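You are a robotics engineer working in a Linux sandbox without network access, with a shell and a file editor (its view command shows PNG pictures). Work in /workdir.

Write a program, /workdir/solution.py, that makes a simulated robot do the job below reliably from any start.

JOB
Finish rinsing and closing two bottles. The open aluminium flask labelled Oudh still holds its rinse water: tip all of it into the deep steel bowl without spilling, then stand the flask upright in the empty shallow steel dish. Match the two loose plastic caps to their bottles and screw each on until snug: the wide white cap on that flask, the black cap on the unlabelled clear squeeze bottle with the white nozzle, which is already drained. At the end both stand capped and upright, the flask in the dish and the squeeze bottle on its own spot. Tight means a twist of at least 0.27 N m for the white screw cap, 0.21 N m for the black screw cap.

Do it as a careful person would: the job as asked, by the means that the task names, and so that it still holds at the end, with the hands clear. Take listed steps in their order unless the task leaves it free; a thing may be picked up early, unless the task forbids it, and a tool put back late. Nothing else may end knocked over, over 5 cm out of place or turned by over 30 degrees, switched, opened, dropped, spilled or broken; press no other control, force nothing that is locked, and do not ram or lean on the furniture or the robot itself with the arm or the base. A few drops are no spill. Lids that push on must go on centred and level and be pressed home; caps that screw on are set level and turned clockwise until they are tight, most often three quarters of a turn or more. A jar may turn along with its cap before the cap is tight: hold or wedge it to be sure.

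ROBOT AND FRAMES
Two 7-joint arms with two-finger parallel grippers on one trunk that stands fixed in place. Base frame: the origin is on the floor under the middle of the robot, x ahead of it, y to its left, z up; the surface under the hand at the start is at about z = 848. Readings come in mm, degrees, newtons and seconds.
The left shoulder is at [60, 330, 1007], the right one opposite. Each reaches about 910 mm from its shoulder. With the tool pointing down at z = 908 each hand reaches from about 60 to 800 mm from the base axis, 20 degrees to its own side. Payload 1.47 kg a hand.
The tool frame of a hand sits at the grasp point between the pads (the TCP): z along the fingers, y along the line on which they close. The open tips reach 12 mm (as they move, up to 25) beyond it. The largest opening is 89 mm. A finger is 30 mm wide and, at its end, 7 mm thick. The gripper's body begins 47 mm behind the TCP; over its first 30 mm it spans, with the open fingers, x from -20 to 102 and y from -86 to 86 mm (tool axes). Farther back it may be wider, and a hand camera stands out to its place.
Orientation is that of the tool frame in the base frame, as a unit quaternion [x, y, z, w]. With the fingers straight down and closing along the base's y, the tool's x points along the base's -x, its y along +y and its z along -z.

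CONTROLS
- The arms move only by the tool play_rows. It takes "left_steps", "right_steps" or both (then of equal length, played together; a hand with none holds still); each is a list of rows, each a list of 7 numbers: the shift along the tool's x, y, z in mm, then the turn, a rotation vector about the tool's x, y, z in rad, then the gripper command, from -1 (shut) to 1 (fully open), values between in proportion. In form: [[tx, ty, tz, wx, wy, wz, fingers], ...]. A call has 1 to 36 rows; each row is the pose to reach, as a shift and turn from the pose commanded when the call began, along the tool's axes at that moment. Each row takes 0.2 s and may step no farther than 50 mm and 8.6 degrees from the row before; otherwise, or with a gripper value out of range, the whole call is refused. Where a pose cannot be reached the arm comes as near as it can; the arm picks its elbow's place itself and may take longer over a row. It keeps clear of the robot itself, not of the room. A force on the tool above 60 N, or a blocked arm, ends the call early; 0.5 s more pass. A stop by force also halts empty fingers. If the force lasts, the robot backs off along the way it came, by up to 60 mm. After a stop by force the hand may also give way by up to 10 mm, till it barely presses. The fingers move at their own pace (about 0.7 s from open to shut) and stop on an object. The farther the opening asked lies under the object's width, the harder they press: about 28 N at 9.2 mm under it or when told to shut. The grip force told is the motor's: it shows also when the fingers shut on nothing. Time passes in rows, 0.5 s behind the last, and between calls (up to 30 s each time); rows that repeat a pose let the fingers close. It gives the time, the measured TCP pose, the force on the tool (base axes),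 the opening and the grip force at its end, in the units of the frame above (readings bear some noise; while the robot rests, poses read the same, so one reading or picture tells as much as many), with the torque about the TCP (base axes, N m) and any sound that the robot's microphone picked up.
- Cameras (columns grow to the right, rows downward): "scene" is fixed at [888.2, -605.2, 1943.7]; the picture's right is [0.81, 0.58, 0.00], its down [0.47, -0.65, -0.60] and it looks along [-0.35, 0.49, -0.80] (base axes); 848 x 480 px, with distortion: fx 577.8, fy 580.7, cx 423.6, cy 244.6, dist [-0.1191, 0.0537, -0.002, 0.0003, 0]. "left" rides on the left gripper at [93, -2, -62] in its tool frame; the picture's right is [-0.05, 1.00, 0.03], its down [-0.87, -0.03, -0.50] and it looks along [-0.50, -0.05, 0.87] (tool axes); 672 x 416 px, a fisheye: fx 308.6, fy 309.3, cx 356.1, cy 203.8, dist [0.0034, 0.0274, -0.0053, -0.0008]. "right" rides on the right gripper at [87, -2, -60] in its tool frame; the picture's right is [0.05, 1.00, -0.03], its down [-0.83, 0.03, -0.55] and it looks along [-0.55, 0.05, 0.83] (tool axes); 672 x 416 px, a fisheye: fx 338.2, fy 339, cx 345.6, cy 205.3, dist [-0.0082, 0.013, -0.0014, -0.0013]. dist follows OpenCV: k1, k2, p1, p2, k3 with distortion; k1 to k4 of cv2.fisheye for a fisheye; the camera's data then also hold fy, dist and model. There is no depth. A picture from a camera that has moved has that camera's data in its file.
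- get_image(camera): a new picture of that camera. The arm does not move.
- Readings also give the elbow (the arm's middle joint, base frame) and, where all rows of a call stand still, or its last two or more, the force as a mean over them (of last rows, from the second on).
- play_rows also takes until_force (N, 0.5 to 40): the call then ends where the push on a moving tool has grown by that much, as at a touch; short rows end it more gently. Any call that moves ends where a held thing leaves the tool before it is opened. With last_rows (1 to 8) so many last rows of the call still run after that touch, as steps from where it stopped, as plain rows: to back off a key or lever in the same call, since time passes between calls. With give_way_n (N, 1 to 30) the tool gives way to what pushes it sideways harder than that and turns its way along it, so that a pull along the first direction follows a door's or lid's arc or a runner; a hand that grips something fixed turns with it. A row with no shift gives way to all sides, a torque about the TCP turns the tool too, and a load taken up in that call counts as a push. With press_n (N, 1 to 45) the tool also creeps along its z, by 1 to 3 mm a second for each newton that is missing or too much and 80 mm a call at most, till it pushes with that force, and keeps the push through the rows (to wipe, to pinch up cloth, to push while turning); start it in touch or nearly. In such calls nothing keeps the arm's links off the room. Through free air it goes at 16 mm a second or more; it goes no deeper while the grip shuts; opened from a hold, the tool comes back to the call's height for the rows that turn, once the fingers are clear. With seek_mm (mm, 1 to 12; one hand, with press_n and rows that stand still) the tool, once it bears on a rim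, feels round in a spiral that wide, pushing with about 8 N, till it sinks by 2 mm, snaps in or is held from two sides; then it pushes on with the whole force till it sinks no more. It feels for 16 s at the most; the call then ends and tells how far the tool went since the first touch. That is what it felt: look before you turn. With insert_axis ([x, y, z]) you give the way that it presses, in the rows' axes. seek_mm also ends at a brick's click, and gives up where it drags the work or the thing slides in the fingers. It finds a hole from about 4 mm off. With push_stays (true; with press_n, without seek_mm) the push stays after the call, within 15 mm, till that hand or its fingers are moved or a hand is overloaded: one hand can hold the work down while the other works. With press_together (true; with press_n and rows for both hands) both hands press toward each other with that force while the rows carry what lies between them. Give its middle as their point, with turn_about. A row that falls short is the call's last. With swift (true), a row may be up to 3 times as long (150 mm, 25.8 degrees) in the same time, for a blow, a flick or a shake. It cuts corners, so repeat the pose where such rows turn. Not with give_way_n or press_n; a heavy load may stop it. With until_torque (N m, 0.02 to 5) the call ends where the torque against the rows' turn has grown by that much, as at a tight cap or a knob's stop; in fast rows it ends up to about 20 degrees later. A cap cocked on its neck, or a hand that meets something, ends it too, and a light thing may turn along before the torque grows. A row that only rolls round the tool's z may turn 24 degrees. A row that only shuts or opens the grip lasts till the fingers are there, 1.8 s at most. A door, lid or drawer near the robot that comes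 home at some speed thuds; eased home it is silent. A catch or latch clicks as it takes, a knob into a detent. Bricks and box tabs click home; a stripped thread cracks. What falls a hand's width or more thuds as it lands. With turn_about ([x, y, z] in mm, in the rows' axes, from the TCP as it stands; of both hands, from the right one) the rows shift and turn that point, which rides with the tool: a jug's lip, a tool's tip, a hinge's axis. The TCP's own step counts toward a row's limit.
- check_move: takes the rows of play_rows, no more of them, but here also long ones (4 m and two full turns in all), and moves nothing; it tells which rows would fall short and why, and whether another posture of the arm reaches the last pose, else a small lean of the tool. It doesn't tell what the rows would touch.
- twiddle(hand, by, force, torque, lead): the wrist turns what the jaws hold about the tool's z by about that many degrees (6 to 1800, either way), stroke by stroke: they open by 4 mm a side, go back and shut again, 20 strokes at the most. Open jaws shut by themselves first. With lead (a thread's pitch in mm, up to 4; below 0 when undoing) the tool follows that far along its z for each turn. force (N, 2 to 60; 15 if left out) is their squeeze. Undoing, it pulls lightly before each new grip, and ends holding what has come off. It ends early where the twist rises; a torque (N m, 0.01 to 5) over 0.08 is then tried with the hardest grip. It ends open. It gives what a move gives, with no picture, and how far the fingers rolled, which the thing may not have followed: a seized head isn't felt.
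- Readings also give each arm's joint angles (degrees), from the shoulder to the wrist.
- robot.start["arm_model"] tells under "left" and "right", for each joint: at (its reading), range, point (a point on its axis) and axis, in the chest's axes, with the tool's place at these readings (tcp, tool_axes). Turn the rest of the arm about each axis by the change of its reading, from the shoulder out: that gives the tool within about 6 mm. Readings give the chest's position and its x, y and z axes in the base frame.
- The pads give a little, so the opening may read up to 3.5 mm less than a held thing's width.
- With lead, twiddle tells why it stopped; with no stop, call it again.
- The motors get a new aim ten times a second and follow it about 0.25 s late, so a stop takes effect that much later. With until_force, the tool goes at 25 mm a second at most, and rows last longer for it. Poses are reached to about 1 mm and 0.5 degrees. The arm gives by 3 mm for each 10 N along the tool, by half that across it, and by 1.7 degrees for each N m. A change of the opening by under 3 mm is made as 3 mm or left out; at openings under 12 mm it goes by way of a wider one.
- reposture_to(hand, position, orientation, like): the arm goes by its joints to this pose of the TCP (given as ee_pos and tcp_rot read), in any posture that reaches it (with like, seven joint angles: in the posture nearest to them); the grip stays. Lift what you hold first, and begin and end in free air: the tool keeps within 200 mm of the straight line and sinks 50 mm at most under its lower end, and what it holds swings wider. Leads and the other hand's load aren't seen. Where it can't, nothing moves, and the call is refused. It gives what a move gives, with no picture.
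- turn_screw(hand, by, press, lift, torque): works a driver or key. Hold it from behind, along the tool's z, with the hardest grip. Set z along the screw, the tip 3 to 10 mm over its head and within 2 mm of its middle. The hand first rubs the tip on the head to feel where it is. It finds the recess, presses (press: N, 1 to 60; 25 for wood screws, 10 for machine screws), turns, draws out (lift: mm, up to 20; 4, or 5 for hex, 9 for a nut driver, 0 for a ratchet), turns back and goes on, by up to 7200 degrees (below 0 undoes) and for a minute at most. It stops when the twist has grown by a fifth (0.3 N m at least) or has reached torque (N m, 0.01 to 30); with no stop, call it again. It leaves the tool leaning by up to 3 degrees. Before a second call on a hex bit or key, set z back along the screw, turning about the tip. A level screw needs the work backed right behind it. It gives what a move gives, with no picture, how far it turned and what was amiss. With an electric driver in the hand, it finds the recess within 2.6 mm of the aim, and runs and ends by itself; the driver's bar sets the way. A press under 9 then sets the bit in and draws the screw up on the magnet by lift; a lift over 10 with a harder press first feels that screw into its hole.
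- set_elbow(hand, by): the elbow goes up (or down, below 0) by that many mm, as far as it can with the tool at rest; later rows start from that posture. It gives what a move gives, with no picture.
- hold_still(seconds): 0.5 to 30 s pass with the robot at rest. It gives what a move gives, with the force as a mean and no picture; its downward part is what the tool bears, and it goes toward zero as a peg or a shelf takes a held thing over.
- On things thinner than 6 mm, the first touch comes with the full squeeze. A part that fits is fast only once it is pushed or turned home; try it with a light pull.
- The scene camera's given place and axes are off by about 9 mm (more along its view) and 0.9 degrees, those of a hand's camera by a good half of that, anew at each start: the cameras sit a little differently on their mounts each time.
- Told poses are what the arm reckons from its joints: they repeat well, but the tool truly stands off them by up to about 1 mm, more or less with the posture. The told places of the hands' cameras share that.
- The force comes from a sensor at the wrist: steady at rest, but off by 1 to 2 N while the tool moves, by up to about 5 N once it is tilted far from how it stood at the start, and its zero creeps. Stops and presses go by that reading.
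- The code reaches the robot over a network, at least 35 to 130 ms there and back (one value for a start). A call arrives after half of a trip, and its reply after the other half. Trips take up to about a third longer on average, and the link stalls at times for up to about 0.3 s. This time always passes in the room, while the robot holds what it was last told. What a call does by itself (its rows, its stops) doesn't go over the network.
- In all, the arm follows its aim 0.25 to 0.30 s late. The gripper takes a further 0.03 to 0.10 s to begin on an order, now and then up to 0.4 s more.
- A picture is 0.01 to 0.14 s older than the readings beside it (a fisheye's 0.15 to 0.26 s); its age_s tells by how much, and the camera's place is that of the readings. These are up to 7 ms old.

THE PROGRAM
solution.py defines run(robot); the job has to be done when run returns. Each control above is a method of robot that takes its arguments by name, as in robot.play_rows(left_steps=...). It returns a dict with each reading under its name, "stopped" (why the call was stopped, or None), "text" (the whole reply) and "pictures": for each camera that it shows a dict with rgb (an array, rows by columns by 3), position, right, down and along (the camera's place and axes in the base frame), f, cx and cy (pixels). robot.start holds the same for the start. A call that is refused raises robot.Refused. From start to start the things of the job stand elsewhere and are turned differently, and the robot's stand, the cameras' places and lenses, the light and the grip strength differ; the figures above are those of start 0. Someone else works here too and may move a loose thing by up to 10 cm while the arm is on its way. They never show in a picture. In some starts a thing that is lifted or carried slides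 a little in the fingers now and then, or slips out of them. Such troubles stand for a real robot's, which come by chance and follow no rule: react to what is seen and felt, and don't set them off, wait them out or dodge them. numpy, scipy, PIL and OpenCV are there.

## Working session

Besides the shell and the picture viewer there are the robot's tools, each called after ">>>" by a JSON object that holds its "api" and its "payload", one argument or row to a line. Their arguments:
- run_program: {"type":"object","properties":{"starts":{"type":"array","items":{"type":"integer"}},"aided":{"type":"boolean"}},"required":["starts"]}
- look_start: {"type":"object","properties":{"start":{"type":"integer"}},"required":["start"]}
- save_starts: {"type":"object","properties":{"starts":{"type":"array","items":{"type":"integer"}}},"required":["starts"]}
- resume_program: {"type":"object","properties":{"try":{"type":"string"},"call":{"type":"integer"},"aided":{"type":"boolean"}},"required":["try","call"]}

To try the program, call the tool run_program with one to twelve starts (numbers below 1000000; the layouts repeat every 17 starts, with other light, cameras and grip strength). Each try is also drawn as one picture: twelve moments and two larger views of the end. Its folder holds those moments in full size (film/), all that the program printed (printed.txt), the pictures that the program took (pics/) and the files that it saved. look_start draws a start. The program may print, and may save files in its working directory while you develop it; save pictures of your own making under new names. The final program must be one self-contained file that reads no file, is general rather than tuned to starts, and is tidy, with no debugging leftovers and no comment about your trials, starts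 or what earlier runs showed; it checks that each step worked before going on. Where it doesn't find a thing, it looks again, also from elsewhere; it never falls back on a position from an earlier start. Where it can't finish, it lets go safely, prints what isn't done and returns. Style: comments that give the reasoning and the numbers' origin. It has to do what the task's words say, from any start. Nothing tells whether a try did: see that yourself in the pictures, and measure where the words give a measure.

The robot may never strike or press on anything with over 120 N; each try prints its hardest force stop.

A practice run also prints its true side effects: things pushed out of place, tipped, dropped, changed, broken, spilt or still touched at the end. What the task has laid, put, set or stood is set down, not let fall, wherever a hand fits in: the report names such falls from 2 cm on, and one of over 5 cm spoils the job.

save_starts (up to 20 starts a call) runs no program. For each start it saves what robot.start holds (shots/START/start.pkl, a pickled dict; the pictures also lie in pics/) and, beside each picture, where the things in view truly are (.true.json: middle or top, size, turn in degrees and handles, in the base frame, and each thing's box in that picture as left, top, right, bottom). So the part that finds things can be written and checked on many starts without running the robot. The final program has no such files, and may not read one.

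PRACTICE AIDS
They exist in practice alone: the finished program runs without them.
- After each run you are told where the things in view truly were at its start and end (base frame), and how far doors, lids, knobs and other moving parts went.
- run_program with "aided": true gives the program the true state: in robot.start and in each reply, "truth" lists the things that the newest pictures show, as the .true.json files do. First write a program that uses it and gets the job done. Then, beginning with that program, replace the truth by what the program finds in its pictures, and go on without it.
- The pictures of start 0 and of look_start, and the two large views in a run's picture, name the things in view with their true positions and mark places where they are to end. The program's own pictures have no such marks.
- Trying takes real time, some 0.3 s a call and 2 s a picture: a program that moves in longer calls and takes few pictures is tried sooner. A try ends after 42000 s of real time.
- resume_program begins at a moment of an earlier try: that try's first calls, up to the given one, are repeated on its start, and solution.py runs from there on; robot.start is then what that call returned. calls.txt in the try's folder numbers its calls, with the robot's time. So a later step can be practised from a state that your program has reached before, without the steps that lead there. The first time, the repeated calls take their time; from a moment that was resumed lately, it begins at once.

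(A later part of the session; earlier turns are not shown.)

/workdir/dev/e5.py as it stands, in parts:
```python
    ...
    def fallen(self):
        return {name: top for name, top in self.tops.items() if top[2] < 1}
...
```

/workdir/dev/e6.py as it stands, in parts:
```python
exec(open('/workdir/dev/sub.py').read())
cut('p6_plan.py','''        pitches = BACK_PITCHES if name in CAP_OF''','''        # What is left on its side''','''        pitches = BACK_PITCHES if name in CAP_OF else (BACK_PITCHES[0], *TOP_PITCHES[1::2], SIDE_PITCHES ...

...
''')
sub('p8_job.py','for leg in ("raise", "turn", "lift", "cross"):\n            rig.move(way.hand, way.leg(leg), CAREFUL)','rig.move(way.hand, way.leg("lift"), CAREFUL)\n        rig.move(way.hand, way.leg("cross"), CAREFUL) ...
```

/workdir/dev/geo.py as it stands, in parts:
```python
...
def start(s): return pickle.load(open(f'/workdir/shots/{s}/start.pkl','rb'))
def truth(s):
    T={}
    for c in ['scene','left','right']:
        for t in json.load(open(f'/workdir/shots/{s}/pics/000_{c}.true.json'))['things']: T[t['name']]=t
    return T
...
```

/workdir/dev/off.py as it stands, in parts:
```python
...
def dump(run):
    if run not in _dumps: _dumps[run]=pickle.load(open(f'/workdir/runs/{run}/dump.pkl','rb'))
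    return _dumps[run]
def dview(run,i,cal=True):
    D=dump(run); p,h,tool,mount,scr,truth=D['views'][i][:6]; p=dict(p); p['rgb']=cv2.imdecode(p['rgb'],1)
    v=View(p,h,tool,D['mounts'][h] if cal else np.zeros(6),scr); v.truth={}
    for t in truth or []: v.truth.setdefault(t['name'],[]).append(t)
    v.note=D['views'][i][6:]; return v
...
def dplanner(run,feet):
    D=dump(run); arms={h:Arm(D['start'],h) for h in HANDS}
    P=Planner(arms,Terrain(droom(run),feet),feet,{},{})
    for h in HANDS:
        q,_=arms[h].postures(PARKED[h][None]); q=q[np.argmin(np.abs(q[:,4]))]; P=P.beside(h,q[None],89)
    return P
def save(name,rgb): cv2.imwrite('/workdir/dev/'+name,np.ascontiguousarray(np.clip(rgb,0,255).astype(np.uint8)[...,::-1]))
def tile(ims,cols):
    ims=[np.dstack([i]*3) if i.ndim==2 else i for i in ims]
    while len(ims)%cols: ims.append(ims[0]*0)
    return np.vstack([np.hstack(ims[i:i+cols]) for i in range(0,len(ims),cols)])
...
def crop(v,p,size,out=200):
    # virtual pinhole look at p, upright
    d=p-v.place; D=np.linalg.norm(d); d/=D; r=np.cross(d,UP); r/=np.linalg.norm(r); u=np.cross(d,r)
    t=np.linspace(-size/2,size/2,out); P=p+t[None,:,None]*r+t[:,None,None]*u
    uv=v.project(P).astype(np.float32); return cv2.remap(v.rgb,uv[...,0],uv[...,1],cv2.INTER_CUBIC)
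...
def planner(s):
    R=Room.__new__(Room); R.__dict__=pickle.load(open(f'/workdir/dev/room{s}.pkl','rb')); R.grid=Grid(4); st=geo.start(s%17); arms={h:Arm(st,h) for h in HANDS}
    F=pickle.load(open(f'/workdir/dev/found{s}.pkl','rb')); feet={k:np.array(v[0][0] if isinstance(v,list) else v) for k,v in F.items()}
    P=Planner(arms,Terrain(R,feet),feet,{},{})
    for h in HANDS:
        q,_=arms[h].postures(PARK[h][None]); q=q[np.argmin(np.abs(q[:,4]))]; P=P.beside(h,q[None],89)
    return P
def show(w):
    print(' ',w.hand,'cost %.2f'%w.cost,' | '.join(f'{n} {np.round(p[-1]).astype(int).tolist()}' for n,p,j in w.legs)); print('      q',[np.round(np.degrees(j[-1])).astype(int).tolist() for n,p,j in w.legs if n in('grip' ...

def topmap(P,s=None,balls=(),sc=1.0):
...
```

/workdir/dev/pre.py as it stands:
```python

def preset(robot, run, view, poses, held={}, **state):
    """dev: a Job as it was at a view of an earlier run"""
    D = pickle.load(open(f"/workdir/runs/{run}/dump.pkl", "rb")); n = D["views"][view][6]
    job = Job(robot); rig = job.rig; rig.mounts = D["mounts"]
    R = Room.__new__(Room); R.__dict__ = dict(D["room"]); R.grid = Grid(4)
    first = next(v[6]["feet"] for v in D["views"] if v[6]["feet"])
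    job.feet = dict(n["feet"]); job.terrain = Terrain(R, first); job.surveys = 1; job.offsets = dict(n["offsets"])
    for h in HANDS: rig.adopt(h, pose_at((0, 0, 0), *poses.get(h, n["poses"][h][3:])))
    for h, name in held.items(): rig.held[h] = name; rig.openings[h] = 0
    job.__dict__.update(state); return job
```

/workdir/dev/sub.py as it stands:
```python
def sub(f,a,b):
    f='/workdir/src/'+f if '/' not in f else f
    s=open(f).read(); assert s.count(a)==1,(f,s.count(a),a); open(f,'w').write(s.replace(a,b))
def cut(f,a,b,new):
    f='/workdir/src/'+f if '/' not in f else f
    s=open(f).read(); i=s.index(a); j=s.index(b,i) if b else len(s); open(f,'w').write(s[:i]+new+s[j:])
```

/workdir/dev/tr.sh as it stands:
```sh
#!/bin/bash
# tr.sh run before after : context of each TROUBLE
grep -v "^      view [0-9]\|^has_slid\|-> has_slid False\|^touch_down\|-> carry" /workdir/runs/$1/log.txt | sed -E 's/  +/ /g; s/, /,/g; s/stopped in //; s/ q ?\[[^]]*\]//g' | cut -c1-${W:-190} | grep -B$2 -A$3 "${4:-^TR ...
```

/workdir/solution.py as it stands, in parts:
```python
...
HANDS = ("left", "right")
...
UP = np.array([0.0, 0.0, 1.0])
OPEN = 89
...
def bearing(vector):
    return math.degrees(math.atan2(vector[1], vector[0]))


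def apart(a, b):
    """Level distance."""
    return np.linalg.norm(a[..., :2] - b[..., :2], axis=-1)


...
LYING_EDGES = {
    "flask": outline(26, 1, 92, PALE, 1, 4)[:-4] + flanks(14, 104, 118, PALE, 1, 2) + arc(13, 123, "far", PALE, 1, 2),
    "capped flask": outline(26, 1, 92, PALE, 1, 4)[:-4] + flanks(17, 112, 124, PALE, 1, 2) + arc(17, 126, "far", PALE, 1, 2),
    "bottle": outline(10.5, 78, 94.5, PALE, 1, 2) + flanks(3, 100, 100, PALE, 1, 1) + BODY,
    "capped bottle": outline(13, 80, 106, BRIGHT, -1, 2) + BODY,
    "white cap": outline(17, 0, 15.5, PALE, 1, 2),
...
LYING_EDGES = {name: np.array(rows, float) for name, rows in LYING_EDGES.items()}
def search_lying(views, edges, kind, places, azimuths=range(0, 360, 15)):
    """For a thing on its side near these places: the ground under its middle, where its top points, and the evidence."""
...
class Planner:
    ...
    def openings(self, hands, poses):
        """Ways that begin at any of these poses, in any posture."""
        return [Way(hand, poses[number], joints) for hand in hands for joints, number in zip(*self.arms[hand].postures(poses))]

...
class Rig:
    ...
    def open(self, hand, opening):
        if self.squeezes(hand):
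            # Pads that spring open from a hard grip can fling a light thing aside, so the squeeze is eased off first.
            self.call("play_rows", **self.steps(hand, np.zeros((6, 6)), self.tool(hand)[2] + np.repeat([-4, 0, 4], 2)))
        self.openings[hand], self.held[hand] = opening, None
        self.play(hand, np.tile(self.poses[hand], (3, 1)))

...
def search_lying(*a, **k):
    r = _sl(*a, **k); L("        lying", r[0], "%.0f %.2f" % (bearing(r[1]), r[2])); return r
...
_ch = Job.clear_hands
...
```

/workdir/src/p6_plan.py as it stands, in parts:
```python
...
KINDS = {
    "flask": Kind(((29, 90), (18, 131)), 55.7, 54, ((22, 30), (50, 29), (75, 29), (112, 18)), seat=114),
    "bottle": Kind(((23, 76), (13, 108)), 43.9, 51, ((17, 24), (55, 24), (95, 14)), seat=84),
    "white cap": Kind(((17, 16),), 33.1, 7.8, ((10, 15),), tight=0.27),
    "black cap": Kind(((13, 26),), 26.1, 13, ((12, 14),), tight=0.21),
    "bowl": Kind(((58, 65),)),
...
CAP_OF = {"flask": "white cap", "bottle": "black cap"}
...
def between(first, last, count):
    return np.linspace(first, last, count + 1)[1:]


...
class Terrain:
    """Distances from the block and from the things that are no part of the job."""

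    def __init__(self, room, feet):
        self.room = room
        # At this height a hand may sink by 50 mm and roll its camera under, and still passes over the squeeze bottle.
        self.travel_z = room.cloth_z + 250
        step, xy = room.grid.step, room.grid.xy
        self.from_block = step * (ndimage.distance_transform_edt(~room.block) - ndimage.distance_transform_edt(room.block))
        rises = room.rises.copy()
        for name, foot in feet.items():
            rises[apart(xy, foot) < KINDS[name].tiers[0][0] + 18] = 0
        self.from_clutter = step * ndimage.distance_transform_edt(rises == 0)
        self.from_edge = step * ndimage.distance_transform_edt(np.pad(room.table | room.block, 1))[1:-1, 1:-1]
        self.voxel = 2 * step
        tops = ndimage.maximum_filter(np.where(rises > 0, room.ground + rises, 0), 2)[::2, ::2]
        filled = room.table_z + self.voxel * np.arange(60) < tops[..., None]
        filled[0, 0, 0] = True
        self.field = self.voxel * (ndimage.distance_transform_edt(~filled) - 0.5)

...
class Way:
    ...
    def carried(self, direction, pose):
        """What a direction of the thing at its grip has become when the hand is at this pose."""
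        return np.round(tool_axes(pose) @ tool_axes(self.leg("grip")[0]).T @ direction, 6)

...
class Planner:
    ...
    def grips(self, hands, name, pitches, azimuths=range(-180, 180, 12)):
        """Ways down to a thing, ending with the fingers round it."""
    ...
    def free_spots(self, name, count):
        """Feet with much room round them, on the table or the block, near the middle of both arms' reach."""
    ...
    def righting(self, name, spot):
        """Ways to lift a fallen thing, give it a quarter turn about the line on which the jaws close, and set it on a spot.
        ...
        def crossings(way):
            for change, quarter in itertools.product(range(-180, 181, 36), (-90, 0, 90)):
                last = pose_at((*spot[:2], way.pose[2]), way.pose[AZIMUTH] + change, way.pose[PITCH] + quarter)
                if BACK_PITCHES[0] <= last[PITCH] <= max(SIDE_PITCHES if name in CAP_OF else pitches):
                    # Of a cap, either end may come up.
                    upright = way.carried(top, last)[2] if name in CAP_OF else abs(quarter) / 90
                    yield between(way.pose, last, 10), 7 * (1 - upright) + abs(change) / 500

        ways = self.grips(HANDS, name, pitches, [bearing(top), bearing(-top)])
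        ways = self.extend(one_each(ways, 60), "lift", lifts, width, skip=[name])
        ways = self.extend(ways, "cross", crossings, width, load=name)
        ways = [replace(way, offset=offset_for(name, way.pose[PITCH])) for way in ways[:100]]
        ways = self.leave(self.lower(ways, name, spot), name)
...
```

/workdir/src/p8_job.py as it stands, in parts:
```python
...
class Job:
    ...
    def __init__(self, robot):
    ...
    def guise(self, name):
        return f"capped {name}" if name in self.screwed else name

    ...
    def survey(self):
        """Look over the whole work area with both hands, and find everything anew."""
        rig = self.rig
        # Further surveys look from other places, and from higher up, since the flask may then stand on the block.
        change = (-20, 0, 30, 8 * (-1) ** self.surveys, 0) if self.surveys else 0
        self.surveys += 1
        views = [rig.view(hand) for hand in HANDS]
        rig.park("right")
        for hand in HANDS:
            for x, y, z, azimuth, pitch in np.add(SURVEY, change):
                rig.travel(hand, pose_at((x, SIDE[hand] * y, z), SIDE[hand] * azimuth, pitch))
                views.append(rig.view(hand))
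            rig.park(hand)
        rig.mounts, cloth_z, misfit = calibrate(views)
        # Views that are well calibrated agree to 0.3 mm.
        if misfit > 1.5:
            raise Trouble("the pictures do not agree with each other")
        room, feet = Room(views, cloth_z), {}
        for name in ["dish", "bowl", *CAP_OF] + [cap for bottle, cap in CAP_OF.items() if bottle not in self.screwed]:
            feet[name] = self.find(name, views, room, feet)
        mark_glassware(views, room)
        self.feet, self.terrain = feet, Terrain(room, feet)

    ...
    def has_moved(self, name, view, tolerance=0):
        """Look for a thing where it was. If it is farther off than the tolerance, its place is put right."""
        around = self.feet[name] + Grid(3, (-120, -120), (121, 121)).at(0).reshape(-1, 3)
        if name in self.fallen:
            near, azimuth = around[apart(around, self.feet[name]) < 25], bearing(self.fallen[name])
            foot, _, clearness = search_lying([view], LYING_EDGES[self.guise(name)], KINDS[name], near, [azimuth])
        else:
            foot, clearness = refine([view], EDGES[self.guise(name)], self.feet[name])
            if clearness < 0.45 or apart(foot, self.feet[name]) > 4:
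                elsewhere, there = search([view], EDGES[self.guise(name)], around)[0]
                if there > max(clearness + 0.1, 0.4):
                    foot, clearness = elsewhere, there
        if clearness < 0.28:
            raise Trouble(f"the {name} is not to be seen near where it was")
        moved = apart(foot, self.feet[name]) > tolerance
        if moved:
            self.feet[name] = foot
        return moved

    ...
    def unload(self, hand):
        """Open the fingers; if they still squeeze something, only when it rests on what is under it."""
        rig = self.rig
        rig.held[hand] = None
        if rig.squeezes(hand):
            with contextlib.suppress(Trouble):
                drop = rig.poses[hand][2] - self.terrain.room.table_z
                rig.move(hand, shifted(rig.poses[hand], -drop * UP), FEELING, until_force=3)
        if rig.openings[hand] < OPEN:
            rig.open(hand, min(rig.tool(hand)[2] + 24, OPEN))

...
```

```bash
cd /workdir; r=$(ls -d runs/*_start108 | tail -1); echo $r; cat $r/log.txt | grep -v "hold_s l\|view\|TRUE [sbpw]\|touch_d" | sed -E 's/  +/ /g; s/, /,/g; s/ q ?\[[^]]*\]//g' | cut -c1-150
```

```text
runs/041_start108
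 TRUE aluminium flask [428.0,-2.0,922.0] foot [860.0,984.0] yaw 128.0 tilt 1
 3 t447 hold_s r [432.9 -5.2 940.5] yaw 144.0 F [1.0,0.0,-1.9] T [0.07,0.21,0.06] g 56.0 27N 
 5 t448 play_r r [432.9 -5.2 940.5] yaw 144.0 F [0.9,0.1,-1.8] T [0.06,0.18,0.06] g 56.0 28N 
 6 t450 play_r r [432.5 -5.4 996.1] yaw 143.9 F [0.9,0.1,-1.6] T [0.09,0.21,0.07] g 42.8 0N stopped in row 7 (right hand): the held thing left the too
TROUBLE the right hand does not hold the flask: its opening reads 43 mm
 7 t451 hold_s r [432.6 -5.4 996.1] yaw 143.9 F [0.9,0.0,-1.7] T [0.09,0.21,0.06] g 42.8 0N 
 TRUE aluminium flask [418.0,8.0,910.0] foot [848.0,971.0] yaw 131.0 tilt 0
unload right
 9 t453 play_r r [432.6 -5.4 996.1] yaw 143.9 F [0.9,0.0,-1.7] T [0.09,0.21,0.06] g 66.8 0N 
 10 t454 hold_s r [432.6 -5.4 996.1] yaw 143.9 F [0.9,0.0,-1.7] T [0.08,0.22,0.07] g 66.8 0N 
rise right
 12 t457 play_r r [ 432.9 -5.6 1097.6] yaw 143.9 F [0.7,0.0,-1.5] T [0.08,0.17,0.05] g 66.8 0N 
 13 t458 hold_s r [ 432.8 -5.6 1097.3] yaw 143.9 F [0.8,0.0,-1.6] T [0.08,0.2,0.06] g 66.8 0N 
```

```bash
cd /workdir; python - <<'E'
exec(open('dev/sub.py').read())
sub('p8_job.py','if rig.openings[hand] < OPEN:\n','if rig.openings[hand] < OPEN / 2:\n')
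sub('p8_job.py','"""Open the fingers; if they still squeeze something, only when it rests on what is under it."""','"""Open fingers that were gripping; if they still hold something, only when it rests on what is under it."""')
E
grep -n "view [0-9]* " runs/029_start109/log.txt | awk -F'[: ]+' '{print $1,$3}' | awk -v l=$(grep -n "^    279 " runs/029_start109/log.txt | cut -d: -f1) '$1<l{v=$2} END{print "last view",v}'; grep -n "find bottle" -A2 runs/029_start109/log.txt | head -4 | cut -c1-120
cat > dev/st2.py <<'E'

_run0 = _run
def _run(robot):
    global Job
    if robot.start["time"] < 500: job = preset(robot, "029_start108", 38, {"right": (0, 0), "left": (0, 0)}, emptied=True, dished=True, screwed={"flask": 280}, tight={"flask"})
    else:
        D = pickle.load(open("/workdir/runs/029_start109/dump.pkl", "rb")); v = next(i for i, v in enumerate(D["views"]) if v[6]["held"]["left"] == "black cap")
        spot = next(v[6]["feet"]["bottle"] for v in D["views"] if v[6]["feet"]); del D
        job = preset(robot, "029_start109", v, {"left": (30, 0)}, emptied=True, dished=True, screwed={"flask": 280}, tight={"flask"}, spot=spot)
        job.rig.openings["left"] = 0; _ch(job)
    J = Job; Job = lambda robot: job
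    _run0(robot)
E
dev/build.sh; cat dev/pre.py dev/st2.py >> solution.py; grep -B12 "^    279 " runs/029_start109/log.txt | cut -c1-150 | head -3;  grep "^take.*black cap" runs/029_start109/log.txt | head -1 | cut -c1-100
```

```text
last view 59
67:find bottle . . .
68-        refine ['bottle'] [840.   60.  846.5] -> [839.7  61.3 846.5] 0.53
69-  -> find [839.7  61.3 846.5]
--
1823 solution.py
    273 t600 play_r l [765.5 110.5 875.1] yaw 24.1 F [0.0, -0.3, 0.9] T [0.02, 0.0, 0.02] g 49.9 q [22, 48, -1, 68, -22, 49, 58] {'until_force': 3} st
  -> touch_down True
    274 t601 play_r l [765.7 110.7 878.5] yaw 24.2 F [0.0, -0.3, 0.1] T [0.04, 0.01, 0.01] g 49.6 q [22, 48, 0, 67, -22, 50, 57]   
take Way(left 1.3 grip [764, 111, 873, 24, 24, 0, 0] q[21, 48, 0, 69, -23, 48, 58] | approach [688, 
```

>>> {"api": "resume_program", "payload": {
  "try": "029_start108",
  "call": 212,
  "aided": true
}}

```text
start 108: the program ran to its end; ended at 1748 s after 619 calls; force stops 0; side effects: none; picture: runs/042_start108/film.png
truly, at the start (base frame, mm): aluminium flask middle [706.0, 28.0, 779.0], turned 83.0 degrees; steel wash bowl middle [616.0, -144.0, 751.0], turned -87.0 degrees; steel drip dish middle [813.0, -5.0, 727.0], turned 83.0 degrees; plain plastic bottle middle [373.0, -154.0, 894.0], turned 83.0 degrees; white nozzle middle [373.0, -154.0, 940.0], turned 83.0 degrees; roll-on bottle middle [345.0, 40.0, 881.0], turned 83.0 degrees; roller plug middle [358.0, -62.0, 854.0], turned -51.0 degrees; black screw cap middle [436.0, -212.0, 861.0], turned 83.0 degrees; atomiser button middle [447.0, 329.0, 816.0], slid to -0.0 (shut 0.0, open 6.0); oil pump middle [388.0, 453.0, 907.0], slid to -0.0 (shut 0.0, open 13.0); glass stirring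 rod middle [310.0, 355.0, 778.0], turned 136.0 degrees; rose water atomiser middle [447.0, 329.0, 761.0], turned 101.0 degrees; steel tumbler middle [320.0, 345.0, 753.0], turned 136.0 degrees
truly, at the end (base frame, mm): aluminium flask middle [811.0, -4.0, 783.0], turned 162.0 degrees; steel wash bowl middle [617.0, -145.0, 751.0], turned -87.0 degrees; steel drip dish middle [813.0, -5.0, 727.0], turned 83.0 degrees; plain plastic bottle middle [372.0, -154.0, 894.0], turned 84.0 degrees; oil pump middle [388.0, 453.0, 907.0], slid to -0.0 (shut 0.0, open 13.0); black screw cap middle [372.0, -154.0, 942.0], turned 8.0 degrees; black screw cap middle [438.0, -454.0, 811.0], turned 87.0 degrees; atomiser button middle [447.0, 329.0, 816.0], slid to -0.0 (shut 0.0, open 6.0); pump bottle middle [374.0, 455.0, 800.0], turned 83.0 degrees; glass stirring rod middle [310.0, 355.0, 778.0], turned 136.0 degrees; black screw cap middle [397.0, -540.0, 811.0], turned 85.0 degrees; steel tumbler middle [320.0, 345.0, 753.0], turned 136.0 degrees; attar stock bottle middle [438.0, -454.0, 764.0], turned 87.0 degrees; black screw cap middle [416.0, -633.0, 811.0], turned 83.0 degrees; gold cap middle [279.0, -633.0, 792.0], turned 59.0 degrees; rose water atomiser middle [447.0, 329.0, 761.0], turned 101.0 degrees
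truly, parts that move: atomiser button slides from 0 (shut) to 6 (open) mm: -0 at the start, -0 to -0 on the way, -0 at the end; oil pump slides from 0 (shut) to 13 (open) mm: -0 at the start, -0 to -0 on the way, -0 at the end; kitchen scale tare button slides from 0 (shut) to 2 (open) mm: -0 at the start, -0 to -0 on the way, -0 at the end; gift case lid turns from 0 (shut) to 105 (open) degrees: -0 at the start, -0 to -0 on the way, -0 at the end; syringe plunger slides from 0 (shut) to 58 (open) mm: -0 at the start, -0 to -0 on the way, -0 at the end
Trouble: the flask stands 29 mm from where it was.
Trouble: the flask stands 27 mm from where it was.
Trouble: the flask stands 28 mm from where it was.
Trouble: the flask stands 33 mm from where it was.
Trouble: the flask stands 28 mm from where it was.
The black cap is tight: 0.39 N m after 453 degrees.
Done: the flask is emptied, and both bottles stand capped in their places.
robot 1748 s, cpu 439 s, 454 MB
```

```bash
cd /workdir; grep "TRUE alu\|^stand_up\|TROUBLE\|^take.*flask\|^find flask\|^has_moved flask" -A1 runs/042_start108/log.txt | grep "TRUE alu\|^stand_up\|TROUBLE\|^take\|lying" | sed -E 's/  +/ /g; s/, /,/g; s/ q ?\[[^]]*\]//g' | cut -c1-220 | head -70
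```

```text
 TRUE aluminium flask [598.0,75.0,747.0] foot [706.0,788.0] yaw 136.0 tilt 90
 lying [603. 77. 719.1] -136 0.53
stand_up flask
take Way(left 25.0 grip [605,79,753,44,-23,0,0] | approach [532,112,1098,44,-23,0,0] | lift [605,79,983,44,-23,0,0] | cross [448,64,983,-28,-23,0,0] | lower [450,63,883,-28,-23,0,0] | leave [450,63,1098,-28,-23,0,0]) fla
 lying [580. 60. 719.1] -132 0.57
TROUBLE the flask stands 29 mm from where it was
TROUBLE the left hand did not arrive: it fell short
 lying [606. 79. 718.7] -136 0.51
stand_up flask
take Way(left 25.7 grip [608,81,753,44,-23,0,0] | approach [535,114,1098,44,-23,0,0] | lift [608,81,983,44,-23,0,0] | cross [428,0,983,8,-23,0,0] | lower [431,0,883,8,-23,0,0] | leave [431,0,1098,8,-23,0,0]) flask
 lying [583. 64. 718.7] -129 0.55
TROUBLE the flask stands 27 mm from where it was
TROUBLE the left hand did not arrive: it fell short
 lying [603. 78. 719.5] -135 0.53
stand_up flask
take Way(left 24.8 grip [605,80,754,45,-23,0,0] | approach [532,113,1099,45,-23,0,0] | lift [605,80,984,45,-23,0,0] | cross [448,64,984,-27,-23,0,0] | lower [450,63,883,-27,-23,0,0] | leave [450,63,1099,-27,-23,0,0]) fla
 lying [581. 60. 719.5] -132 0.54
TROUBLE the flask stands 28 mm from where it was
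TROUBLE the left hand did not arrive: it fell short
 lying [604. 78. 718.8] -136 0.51
stand_up flask
take Way(left 25.5 grip [607,81,753,44,-32,0,0] | approach [534,114,1099,44,-32,0,0] | lift [607,81,983,44,-32,0,0] | cross [432,0,983,8,-32,0,0] | lower [436,1,882,8,-32,0,0] | leave [436,1,1099,8,-32,0,0]) flask
 lying [584. 52. 718.8] -135 0.52
TROUBLE the flask stands 33 mm from where it was
TROUBLE the left hand did not arrive: it fell short
 lying [603. 77. 719.3] -136 0.53
stand_up flask
take Way(left 25.3 grip [605,79,754,44,-23,0,0] | approach [532,112,1099,44,-23,0,0] | lift [605,79,984,44,-23,0,0] | cross [428,-4,984,8,-23,0,0] | lower [431,-4,883,8,-23,0,0] | leave [431,-4,1099,8,-23,0,0]) flask
 lying [581. 60. 719.3] -132 0.54
TROUBLE the flask stands 28 mm from where it was
TROUBLE the left hand did not arrive: it fell short
 lying [606. 79. 718.7] -136 0.50
stand_up flask
take Way(left 22.1 grip [609,82,752,44,-32,0,0] | approach [536,115,1099,44,-32,0,0] | lift [609,82,982,44,-32,0,0] | cross [428,-4,982,8,-32,0,0] | lower [432,-3,882,8,-32,0,0] | leave [432,-3,1099,8,-32,0,0]) flask
 lying [599. 82. 718.7] -133 0.62
 TRUE aluminium flask [424.0,-4.0,876.0] foot [835.0,917.0] yaw 98.0 tilt 90
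 lying [431. -6. 848.7] -174 0.56
stand_up flask
take Way(left 1.5 grip [429,-6,883,-174,-14,0,0] | approach [429,-6,1099,-174,-14,0,0] | lift [429,-6,1033,-174,-14,0,0] | cross [440,44,1033,-138,76,0,0] | lower [445,49,904,-138,76,0,0] | leave [497,95,1099,-138,76,0,0
 lying [431. -1. 848.7] -169 0.62
 TRUE aluminium flask [442.0,46.0,910.0] foot [848.0,971.0] yaw 87.0 tilt 0
take Way(left 0.9 grip [445,50,906,-132,58,0,0] | approach [492,102,1099,-132,58,0,0] | lift [445,50,941,-132,58,0,0] | cross [808,0,941,-57,58,0,0] | lower [808,0,780,-57,58,0,0] | leave [770,59,1099,-57,58,0,0]) flask
 TRUE aluminium flask [442.0,46.0,944.0] foot [883.0,1006.0] yaw 87.0 tilt 0
 TRUE aluminium flask [811.0,-4.0,944.0] foot [883.0,1006.0] yaw 162.0 tilt 0
 TRUE aluminium flask [811.0,-4.0,783.0] foot [722.0,845.0] yaw 162.0 tilt 0
```

View /workdir/runs/042_start108/film.png

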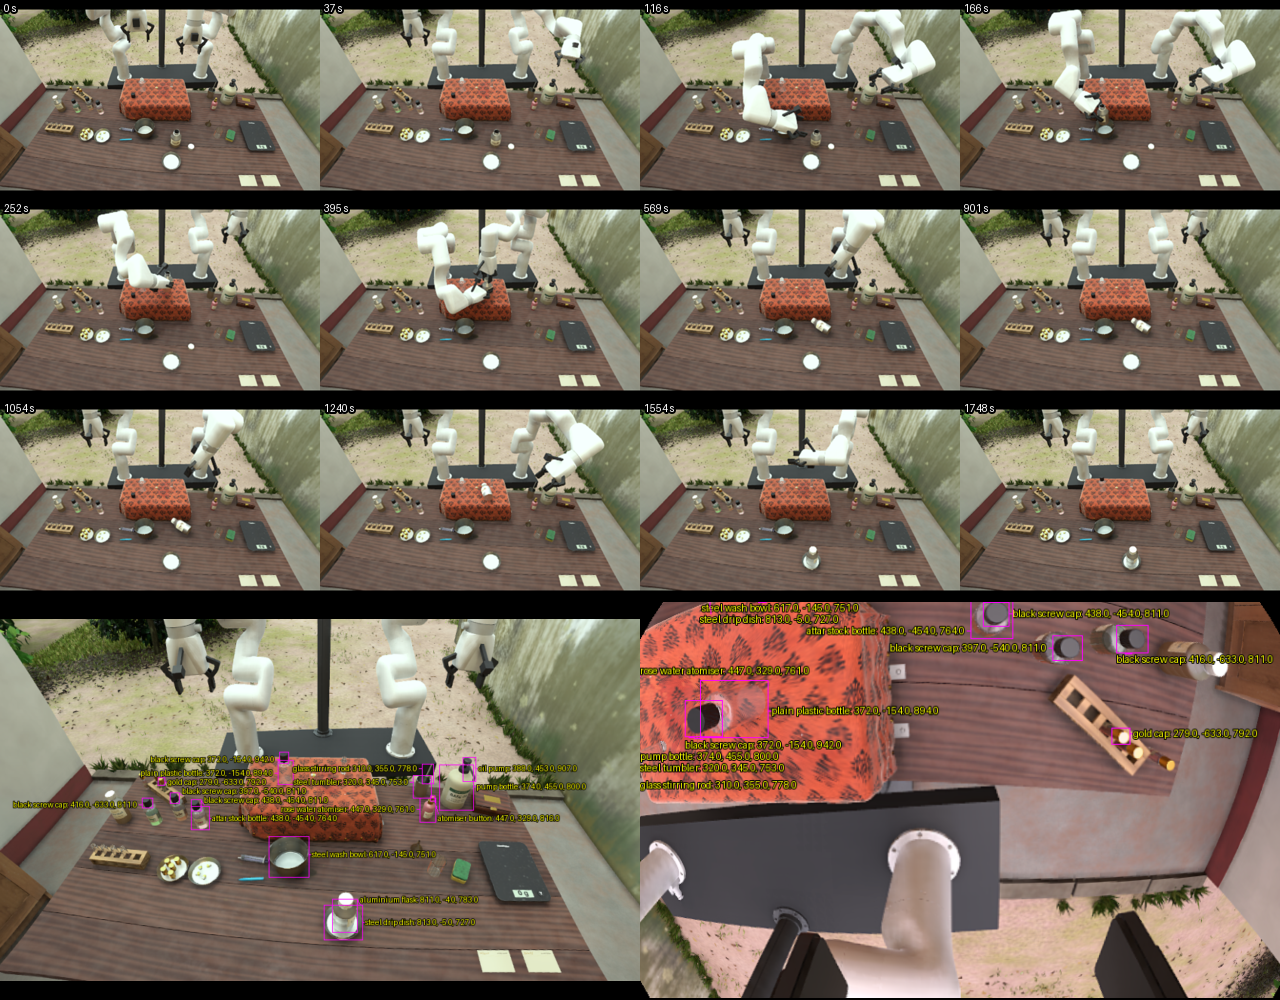

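```bash
cd /workdir; python - <<'E'
exec(open('dev/sub.py').read())
sub('p8_job.py','''            near, azimuth = around[apart(around, self.feet[name]) < 25], bearing(self.fallen[name])
            foot, _, clearness = search_lying([view], LYING_EDGES[self.guise(name)], KINDS[name], near, [azimuth])
''','''            near, top = around[apart(around, self.feet[name]) < 25], self.fallen[name]
            foot, _, clearness = search_lying([view], LYING_EDGES[self.guise(name)], KINDS[name], near, [bearing(top)])
            # A view along the thing tells well how far it has rolled, but not how far off it is.
            foot = foot - top * ((foot - self.feet[name]) @ top)
''')
sub('p8_job.py','Terrain(room, feet)','Terrain(room, feet, self.fallen)')
sub('p6_plan.py','def __init__(self, room, feet):','def __init__(self, room, feet, fallen):')
sub('p6_plan.py','''        for name, foot in feet.items():
            rises[apart(xy, foot) < KINDS[name].tiers[0][0] + 18] = 0
''','''        for (name, foot), along in itertools.product(feet.items(), (-1, 0, 1)):
            rises[apart(xy, foot + along * KINDS[name].middle * fallen.get(name, UP)) < KINDS[name].tiers[0][0] + 18] = 0
''')
sub('/workdir/dev/pre.py','Terrain(R, first)','Terrain(R, first, {})')
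sub('/workdir/dev/st2.py','{"left": (30, 0)}','{"left": (30, 24)}')
E
sed -i 's/Terrain(droom(run),feet)/Terrain(droom(run),feet,{})/; s/Terrain(R,feet)/Terrain(R,feet,{})/' dev/off.py
dev/build.sh; cat dev/pre.py dev/st2.py >> solution.py
```

```text
1825 solution.py
```

>>> {"api": "resume_program", "payload": {
  "try": "029_start109",
  "call": 279,
  "aided": true
}}

```text
start 109: the program ran to its end; ended at 2122 s after 772 calls; force stops 0; side effects: musk bottle was pushed out of place; picture: runs/043_start109/film.png
truly, at the start (base frame, mm): aluminium flask middle [523.0, -148.0, 780.0], turned -92.0 degrees; steel wash bowl middle [557.0, 22.0, 751.0], turned -60.0 degrees; steel drip dish middle [414.0, -124.0, 727.0], turned -92.0 degrees; plain plastic bottle middle [840.0, 61.0, 894.0], turned -92.0 degrees
truly, at the end (base frame, mm): aluminium flask middle [413.0, -125.0, 784.0], turned -80.0 degrees; steel wash bowl middle [557.0, 22.0, 751.0], turned -60.0 degrees; steel drip dish middle [414.0, -124.0, 727.0], turned -92.0 degrees; plain plastic bottle middle [435.0, 86.0, 764.0], turned -92.0 degrees; white screw cap middle [413.0, -125.0, 841.0], turned 42.0 degrees; tester card middle [310.0, -511.0, 718.0], turned -92.0 degrees
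truly, parts that move: syringe plunger slides from 0 (shut) to 58 (open) mm: -0 at the start, -0 to -0 on the way, -0 at the end; atomiser button slides from 0 (shut) to 6 (open) mm: -0 at the start, -0 to -0 on the way, -0 at the end; oil pump slides from 0 (shut) to 13 (open) mm: -0 at the start, -0 to -0 on the way, -0 at the end; kitchen scale tare button slides from 0 (shut) to 2 (open) mm: -0 at the start, -0 to -0 on the way, -0 at the end
Trouble: the fingers did not come down beside the black cap.
Trouble: the fingers did not come down beside the black cap.
Trouble: the fingers did not come down beside the black cap.
Trouble: the fingers did not come down beside the black cap.
Trouble: the fingers did not come down beside the black cap.
Trouble: the fingers did not come down beside the black cap.
Trouble: the fingers did not come down beside the black cap.
Trouble: the fingers did not come down beside the black cap.
Trouble: the fingers did not come down beside the black cap.
Trouble: the fingers did not come down beside the black cap.
Trouble: the fingers did not come down beside the black cap.
Trouble: the fingers did not come down beside the black cap.
Not done: the black cap is not tight on the bottle; the bottle is not in its place.
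robot 2122 s, cpu 406 s, 390 MB
```

```bash
cd /workdir; r=$(ls -d runs/*_start109 | tail -1); grep "TRUE black\|TRUE plain\|^stand_up\|TROUBLE\|^take\|^turn_over\|lying\|hollow\|heard" $r/log.txt | sed -E 's/  +/ /g; s/, /,/g; s/ q ?\[[^]]*\]//g' | cut -c1-220 | head -50
```

```text
 TRUE plain plastic bottle [435.0,86.0,764.0] foot [718.0,810.0] yaw -92.0 tilt 0
 TRUE black screw cap [641.0,165.0,731.0] foot [713.0,749.0] yaw -165.0 tilt 89
 TRUE black screw cap [750.0,355.0,812.0] foot [799.0,825.0] yaw -89.0 tilt 0
 TRUE black screw cap [783.0,444.0,812.0] foot [799.0,825.0] yaw -90.0 tilt 0
 TRUE black screw cap [756.0,535.0,812.0] foot [799.0,825.0] yaw -92.0 tilt 0
 lying [640. 165. 718.7] -70 0.56
stand_up black cap
take Way(left 25.0 grip [636,175,751,-70,36,0,0] | approach [636,175,1097,-70,36,0,0] | lift [636,175,981,-70,36,0,0] | cross [316,12,981,-106,36,0,0] | lower [319,23,751,-106,36,0,0] | leave [319,23,1097,-106,36,0,0]) b
 lying [641. 165. 718.7] -76 0.62
TROUBLE the fingers did not come down beside the black cap
 lying [640. 165. 718.8] 100 0.54
stand_up black cap
take Way(left 25.1 grip [638,176,751,-80,36,0,0] | approach [638,176,1097,-80,36,0,0] | lift [638,176,981,-80,36,0,0] | cross [316,12,981,-116,36,0,0] | lower [321,22,751,-116,36,0,0] | leave [321,22,1097,-116,36,0,0]) b
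 lying [641. 165. 718.8] 102 0.64
TROUBLE the fingers did not come down beside the black cap
 lying [640. 165. 718.6] -70 0.58
stand_up black cap
take Way(left 25.0 grip [636,175,751,-70,36,0,0] | approach [636,175,1097,-70,36,0,0] | lift [636,175,981,-70,36,0,0] | cross [316,12,981,-106,36,0,0] | lower [319,23,751,-106,36,0,0] | leave [319,23,1097,-106,36,0,0]) b
 lying [641. 165. 718.6] -76 0.71
TROUBLE the fingers did not come down beside the black cap
 lying [640. 166. 718.7] 100 0.53
stand_up black cap
take Way(left 25.1 grip [638,177,751,-80,36,0,0] | approach [638,177,1097,-80,36,0,0] | lift [638,177,981,-80,36,0,0] | cross [316,12,981,-116,36,0,0] | lower [321,22,751,-116,36,0,0] | leave [321,22,1097,-116,36,0,0]) b
 lying [641. 165. 718.7] 104 0.66
TROUBLE the fingers did not come down beside the black cap
 lying [640. 165. 718.7] 110 0.57
stand_up black cap
take Way(left 25.0 grip [636,175,751,-70,36,0,0] | approach [636,175,1097,-70,36,0,0] | lift [636,175,981,-70,36,0,0] | cross [316,12,981,-106,36,0,0] | lower [319,23,751,-106,36,0,0] | leave [319,23,1097,-106,36,0,0]) b
 lying [641. 165. 718.7] 101 0.65
TROUBLE the fingers did not come down beside the black cap
 lying [640. 165. 718.9] -80 0.53
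stand_up black cap
take Way(left 25.3 grip [638,175,751,100,-32,0,0] | approach [638,175,1097,100,-32,0,0] | lift [638,175,981,100,-32,0,0] | cross [316,12,981,64,-32,0,0] | lower [320,21,751,64,-32,0,0] | leave [320,21,1097,64,-32,0,0]) b
 lying [640. 167. 718.9] -74 0.84
TROUBLE the fingers did not come down beside the black cap
 lying [640. 165. 718.8] 109 0.57
stand_up black cap
take Way(left 25.0 grip [636,176,751,-71,36,0,0] | approach [636,176,1097,-71,36,0,0] | lift [636,176,981,-71,36,0,0] | cross [316,12,981,-107,36,0,0] | lower [319,23,751,-107,36,0,0] | leave [319,23,1097,-107,36,0,0]) b
 lying [641. 165. 718.8] 103 0.69
TROUBLE the fingers did not come down beside the black cap
 lying [640. 165. 718.9] 100 0.53
stand_up black cap
take Way(left 25.1 grip [638,176,751,-80,36,0,0] | approach [638,176,1097,-80,36,0,0] | lift [638,176,981,-80,36,0,0] | cross [316,12,981,-116,36,0,0] | lower [321,22,751,-116,36,0,0] | leave [321,22,1097,-116,36,0,0]) b
 lying [641. 164. 718.9] 104 0.63
TROUBLE the fingers did not come down beside the black cap
 lying [640. 165. 718.5] 109 0.58
stand_up black cap
take Way(left 25.0 grip [636,176,750,-71,36,0,0] | approach [636,176,1097,-71,36,0,0] | lift [636,176,980,-71,36,0,0] | cross [316,12,980,-107,36,0,0] | lower [319,23,750,-107,36,0,0] | leave [319,23,1097,-107,36,0,0]) b
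 lying [641. 165. 718.5] 104 0.70
TROUBLE the fingers did not come down beside the black cap
```

```bash
cd /workdir; W=170 dev/tr.sh 043_start109 4 0 | head -12; cat > dev/c2.py <<'E'
exec(open('/workdir/dev/off.py').read())
r='043_start109'
v=dview(r,18); feet=v.note[0]['feet']; P=dplanner(r,feet)
for n,t in v.truth.items():
    for x in t:
        if apart(np.array(x['centre']),feet['black cap'])<130: print(n,x['centre'],x.get('size'))
m=topmap(P,sc=0.55); m=cv2.resize(m,(672,416))
save('m.png',tile([v.rgb,m,crop(dview(r,4),feet['black cap'],300,672)[128:544],crop(dview(r,6),feet['black cap'],300,672)[128:544]],2))
E
python dev/c2.py
```

```text
 -> has_moved True
 64 t732 play_r l [637.8 175.5 781.1] yaw -69.8 F [0.2,0.5,1.3] T [0.07,0.09,-0.04] g 49.6 0N 
 65 t734 play_r l [637.5 176. 762.4] yaw -69.8 F [0.4,0.4,1.7] T [0.05,0.1,-0.04] g 49.6 0N {'until_force': 5} row 4 (left hand): the force on the tool changed by as much
 -> touch_down True
TROUBLE the fingers did not come down beside the black cap
--
 -> has_moved True
 128 t859 play_r l [639. 176.9 781. ] yaw -79.9 F [0.2,0.7,1.3] T [0.04,0.06,-0.02] g 49.6 0N 
 129 t861 play_r l [639.4 175.8 762.6] yaw -80.0 F [0.2,0.5,1.2] T [0.05,0.07,-0.03] g 49.6 0N {'until_force': 5} row 4 (left hand): the force on the tool changed by as m
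 -> touch_down True
TROUBLE the fingers did not come down beside the black cap
--
black screw cap [641.0, 165.0, 731.0] [26.0, 26.0, 26.0]
syringe [607.0, 151.0, 727.0] [18.0, 29.0, 86.0]
syringe plunger [605.0, 133.0, 727.0] None
felt pen [537.0, 143.0, 722.0] [9.0, 8.0, 78.0]
```

View /workdir/dev/m.png

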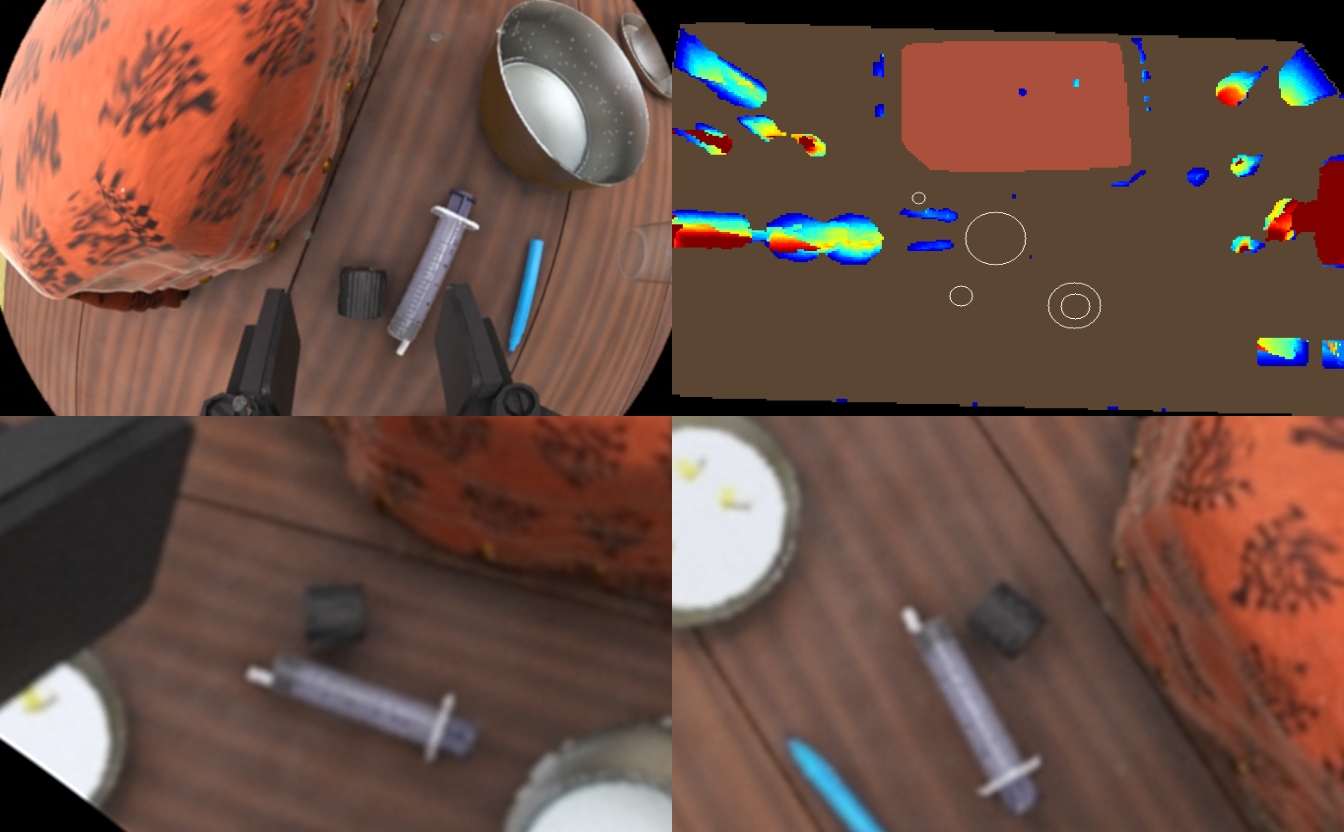

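```bash
cd /workdir; python - <<'E'
exec(open('dev/sub.py').read())
F='p6_plan.py'
sub(F,'''                    # Of a cap, either end may come up.
                    upright = way.carried(top, last)[2] if name in CAP_OF else abs(quarter) / 90
                    yield between(way.pose, last, 10), 7 * (1 - upright) + abs(change) / 500

        ways = self.grips(HANDS, name, pitches, [bearing(top), bearing(-top)])
''','''                    # Of a cap, either end may come up.
                    rise = way.carried(top, last)[2]
                    yield between(way.pose, last, 10), 7 * (1 - (rise if name in CAP_OF else abs(rise))) + abs(change) / 500

        # A cap that is as tall as it is wide can also be taken by its ends, should it have rolled against something.
        by_ends = abs(KINDS[name].tiers[-1][1] - width) < 2
        ways = self.grips(HANDS, name, pitches, bearing(top) + np.arange(0, 360, 90 if by_ends else 180))
''')
E
cat > dev/c2.py <<'E'
exec(open('/workdir/dev/off.py').read())
r='043_start109'
v=dview(r,18); feet=v.note[0]['feet']; P=dplanner(r,feet); P.fallen=v.note[0]['fallen']
for s in P.free_spots('black cap',3):
    print(s)
    for w in P.righting('black cap',s): show(w)
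E
python dev/c2.py; dev/build.sh; cat dev/pre.py dev/st2.py >> solution.py
```

```text
[316.    12.   718.73]
  left cost 21.01 grip [631, 162, 751, 200, -32, 0, 0] | approach [631, 162, 1097, 200, -32, 0, 0] | lift [631, 162, 981, 200, -32, 0, 0] | cross [316, 12, 981, 344, -32, 0, 0] | lower [326, 9, 751, 344, -32, 0, 0] | leave [326, 9, 1097, 344, -32, 0, 0]
      q [[18, 35, 0, 113, -73, 20, -75], [32, 32, 12, 112, 9, 65, 22]]
[432.    -4.   718.73]
  left cost 30.62 grip [631, 162, 751, 200, -32, 0, 0] | approach [554, 184, 1097, 200, -32, 0, 0] | lift [631, 162, 981, 200, -32, 0, 0] | cross [432, -4, 981, 200, -32, 0, 0] | lower [423, -7, 751, 200, -32, 0, 0] | leave [423, -7, 1097, 200, -32, 0, 0]
      q [[31, 50, 0, 86, 130, -32, 92], [57, 46, 9, 100, 122, -47, 128]]
[ 556.   -128.    718.73]
  right cost 22.06 grip [630, 161, 751, 20, 36, 0, 0] | approach [630, 161, 1097, 20, 36, 0, 0] | lift [630, 161, 981, 20, 36, 0, 0] | cross [556, -128, 981, -52, 36, 0, 0] | lower [549, -119, 751, -52, 36, 0, 0] | leave [549, -119, 1097, -52, 36, 0, 0]
      q [[40, 57, 0, 79, -50, 15, 66], [39, 33, -5, 113, -52, 44, 129]]
1827 solution.py
```

>>> {"api": "resume_program", "payload": {
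  "try": "029_start109",
  "call": 279,
  "aided": true
}}

```text
start 109: the program ran to its end; ended at 1874 s after 657 calls; force stops 0; side effects: musk bottle was pushed out of place; picture: runs/044_start109/film.png
truly, at the start (base frame, mm): aluminium flask middle [523.0, -148.0, 780.0], turned -92.0 degrees; steel wash bowl middle [557.0, 22.0, 751.0], turned -60.0 degrees; steel drip dish middle [414.0, -124.0, 727.0], turned -92.0 degrees; plain plastic bottle middle [840.0, 61.0, 894.0], turned -92.0 degrees
truly, at the end (base frame, mm): aluminium flask middle [413.0, -125.0, 784.0], turned -80.0 degrees; steel wash bowl middle [557.0, 22.0, 751.0], turned -60.0 degrees; steel drip dish middle [414.0, -124.0, 727.0], turned -92.0 degrees; plain plastic bottle middle [435.0, 86.0, 764.0], turned -92.0 degrees; white screw cap middle [413.0, -125.0, 841.0], turned 42.0 degrees; tester card middle [310.0, -511.0, 718.0], turned -92.0 degrees
truly, parts that move: syringe plunger slides from 0 (shut) to 58 (open) mm: -0 at the start, -0 to -0 on the way, -0 at the end; atomiser button slides from 0 (shut) to 6 (open) mm: -0 at the start, -0 to -0 on the way, -0 at the end; oil pump slides from 0 (shut) to 13 (open) mm: -0 at the start, -0 to -0 on the way, -0 at the end
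Trouble: there is no free way to stand the black cap up.
Trouble: the black cap is not to be seen anywhere.
Trouble: the black cap is not to be seen anywhere.
Trouble: the black cap is not to be seen anywhere.
Trouble: the black cap is not to be seen anywhere.
Trouble: the black cap is not to be seen anywhere.
Trouble: there is no free way to stand the black cap up.
Trouble: the black cap is not to be seen anywhere.
Trouble: the black cap is not to be seen anywhere.
Trouble: the black cap is not to be seen anywhere.
Trouble: the black cap is not to be seen anywhere.
Trouble: the black cap is not to be seen anywhere.
Not done: the black cap is not tight on the bottle; the bottle is not in its place.
robot 1874 s, cpu 389 s, 359 MB
```

```bash
cd /workdir; r=$(ls -d runs/*_start109 | tail -1); grep "TRUE black\|TRUE plain\|^stand_up\|TROUBLE\|^take\|^turn_over\|lying\|hollow\|heard" $r/log.txt | sed -E 's/  +/ /g; s/, /,/g; s/ q ?\[[^]]*\]//g' | cut -c1-220 | head -40
```

```text
 TRUE plain plastic bottle [435.0,86.0,764.0] foot [718.0,810.0] yaw -92.0 tilt 0
 TRUE black screw cap [315.0,12.0,731.0] foot [718.0,744.0] yaw -41.0 tilt 0
 TRUE black screw cap [750.0,355.0,812.0] foot [799.0,825.0] yaw -89.0 tilt 0
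 TRUE black screw cap [783.0,444.0,812.0] foot [799.0,825.0] yaw -90.0 tilt 0
 TRUE black screw cap [756.0,535.0,812.0] foot [799.0,825.0] yaw -92.0 tilt 0
 lying [ 173. -411. 718.9] -103 0.44
stand_up black cap
TROUBLE there is no free way to stand the black cap up
 lying [ 172. -274. 718.5] 108 0.33
TROUBLE the black cap is not to be seen anywhere
 lying [ 175. -285. 718.6] -14 0.32
TROUBLE the black cap is not to be seen anywhere
 lying [ 175. -278. 718.7] -1 0.32
TROUBLE the black cap is not to be seen anywhere
 lying [ 174. -287. 718.6] -14 0.33
TROUBLE the black cap is not to be seen anywhere
 lying [ 173. -289. 718.7] -102 0.34
TROUBLE the black cap is not to be seen anywhere
 lying [ 175. -359. 719.] 102 0.39
stand_up black cap
TROUBLE there is no free way to stand the black cap up
 lying [ 173. -272. 718.8] -84 0.36
TROUBLE the black cap is not to be seen anywhere
 lying [ 175. -278. 718.7] -5 0.34
TROUBLE the black cap is not to be seen anywhere
 lying [ 174. -289. 718.6] -112 0.34
TROUBLE the black cap is not to be seen anywhere
 lying [ 175. -285. 718.9] -14 0.32
TROUBLE the black cap is not to be seen anywhere
 lying [ 174. -277. 718.8] -61 0.31
TROUBLE the black cap is not to be seen anywhere
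```

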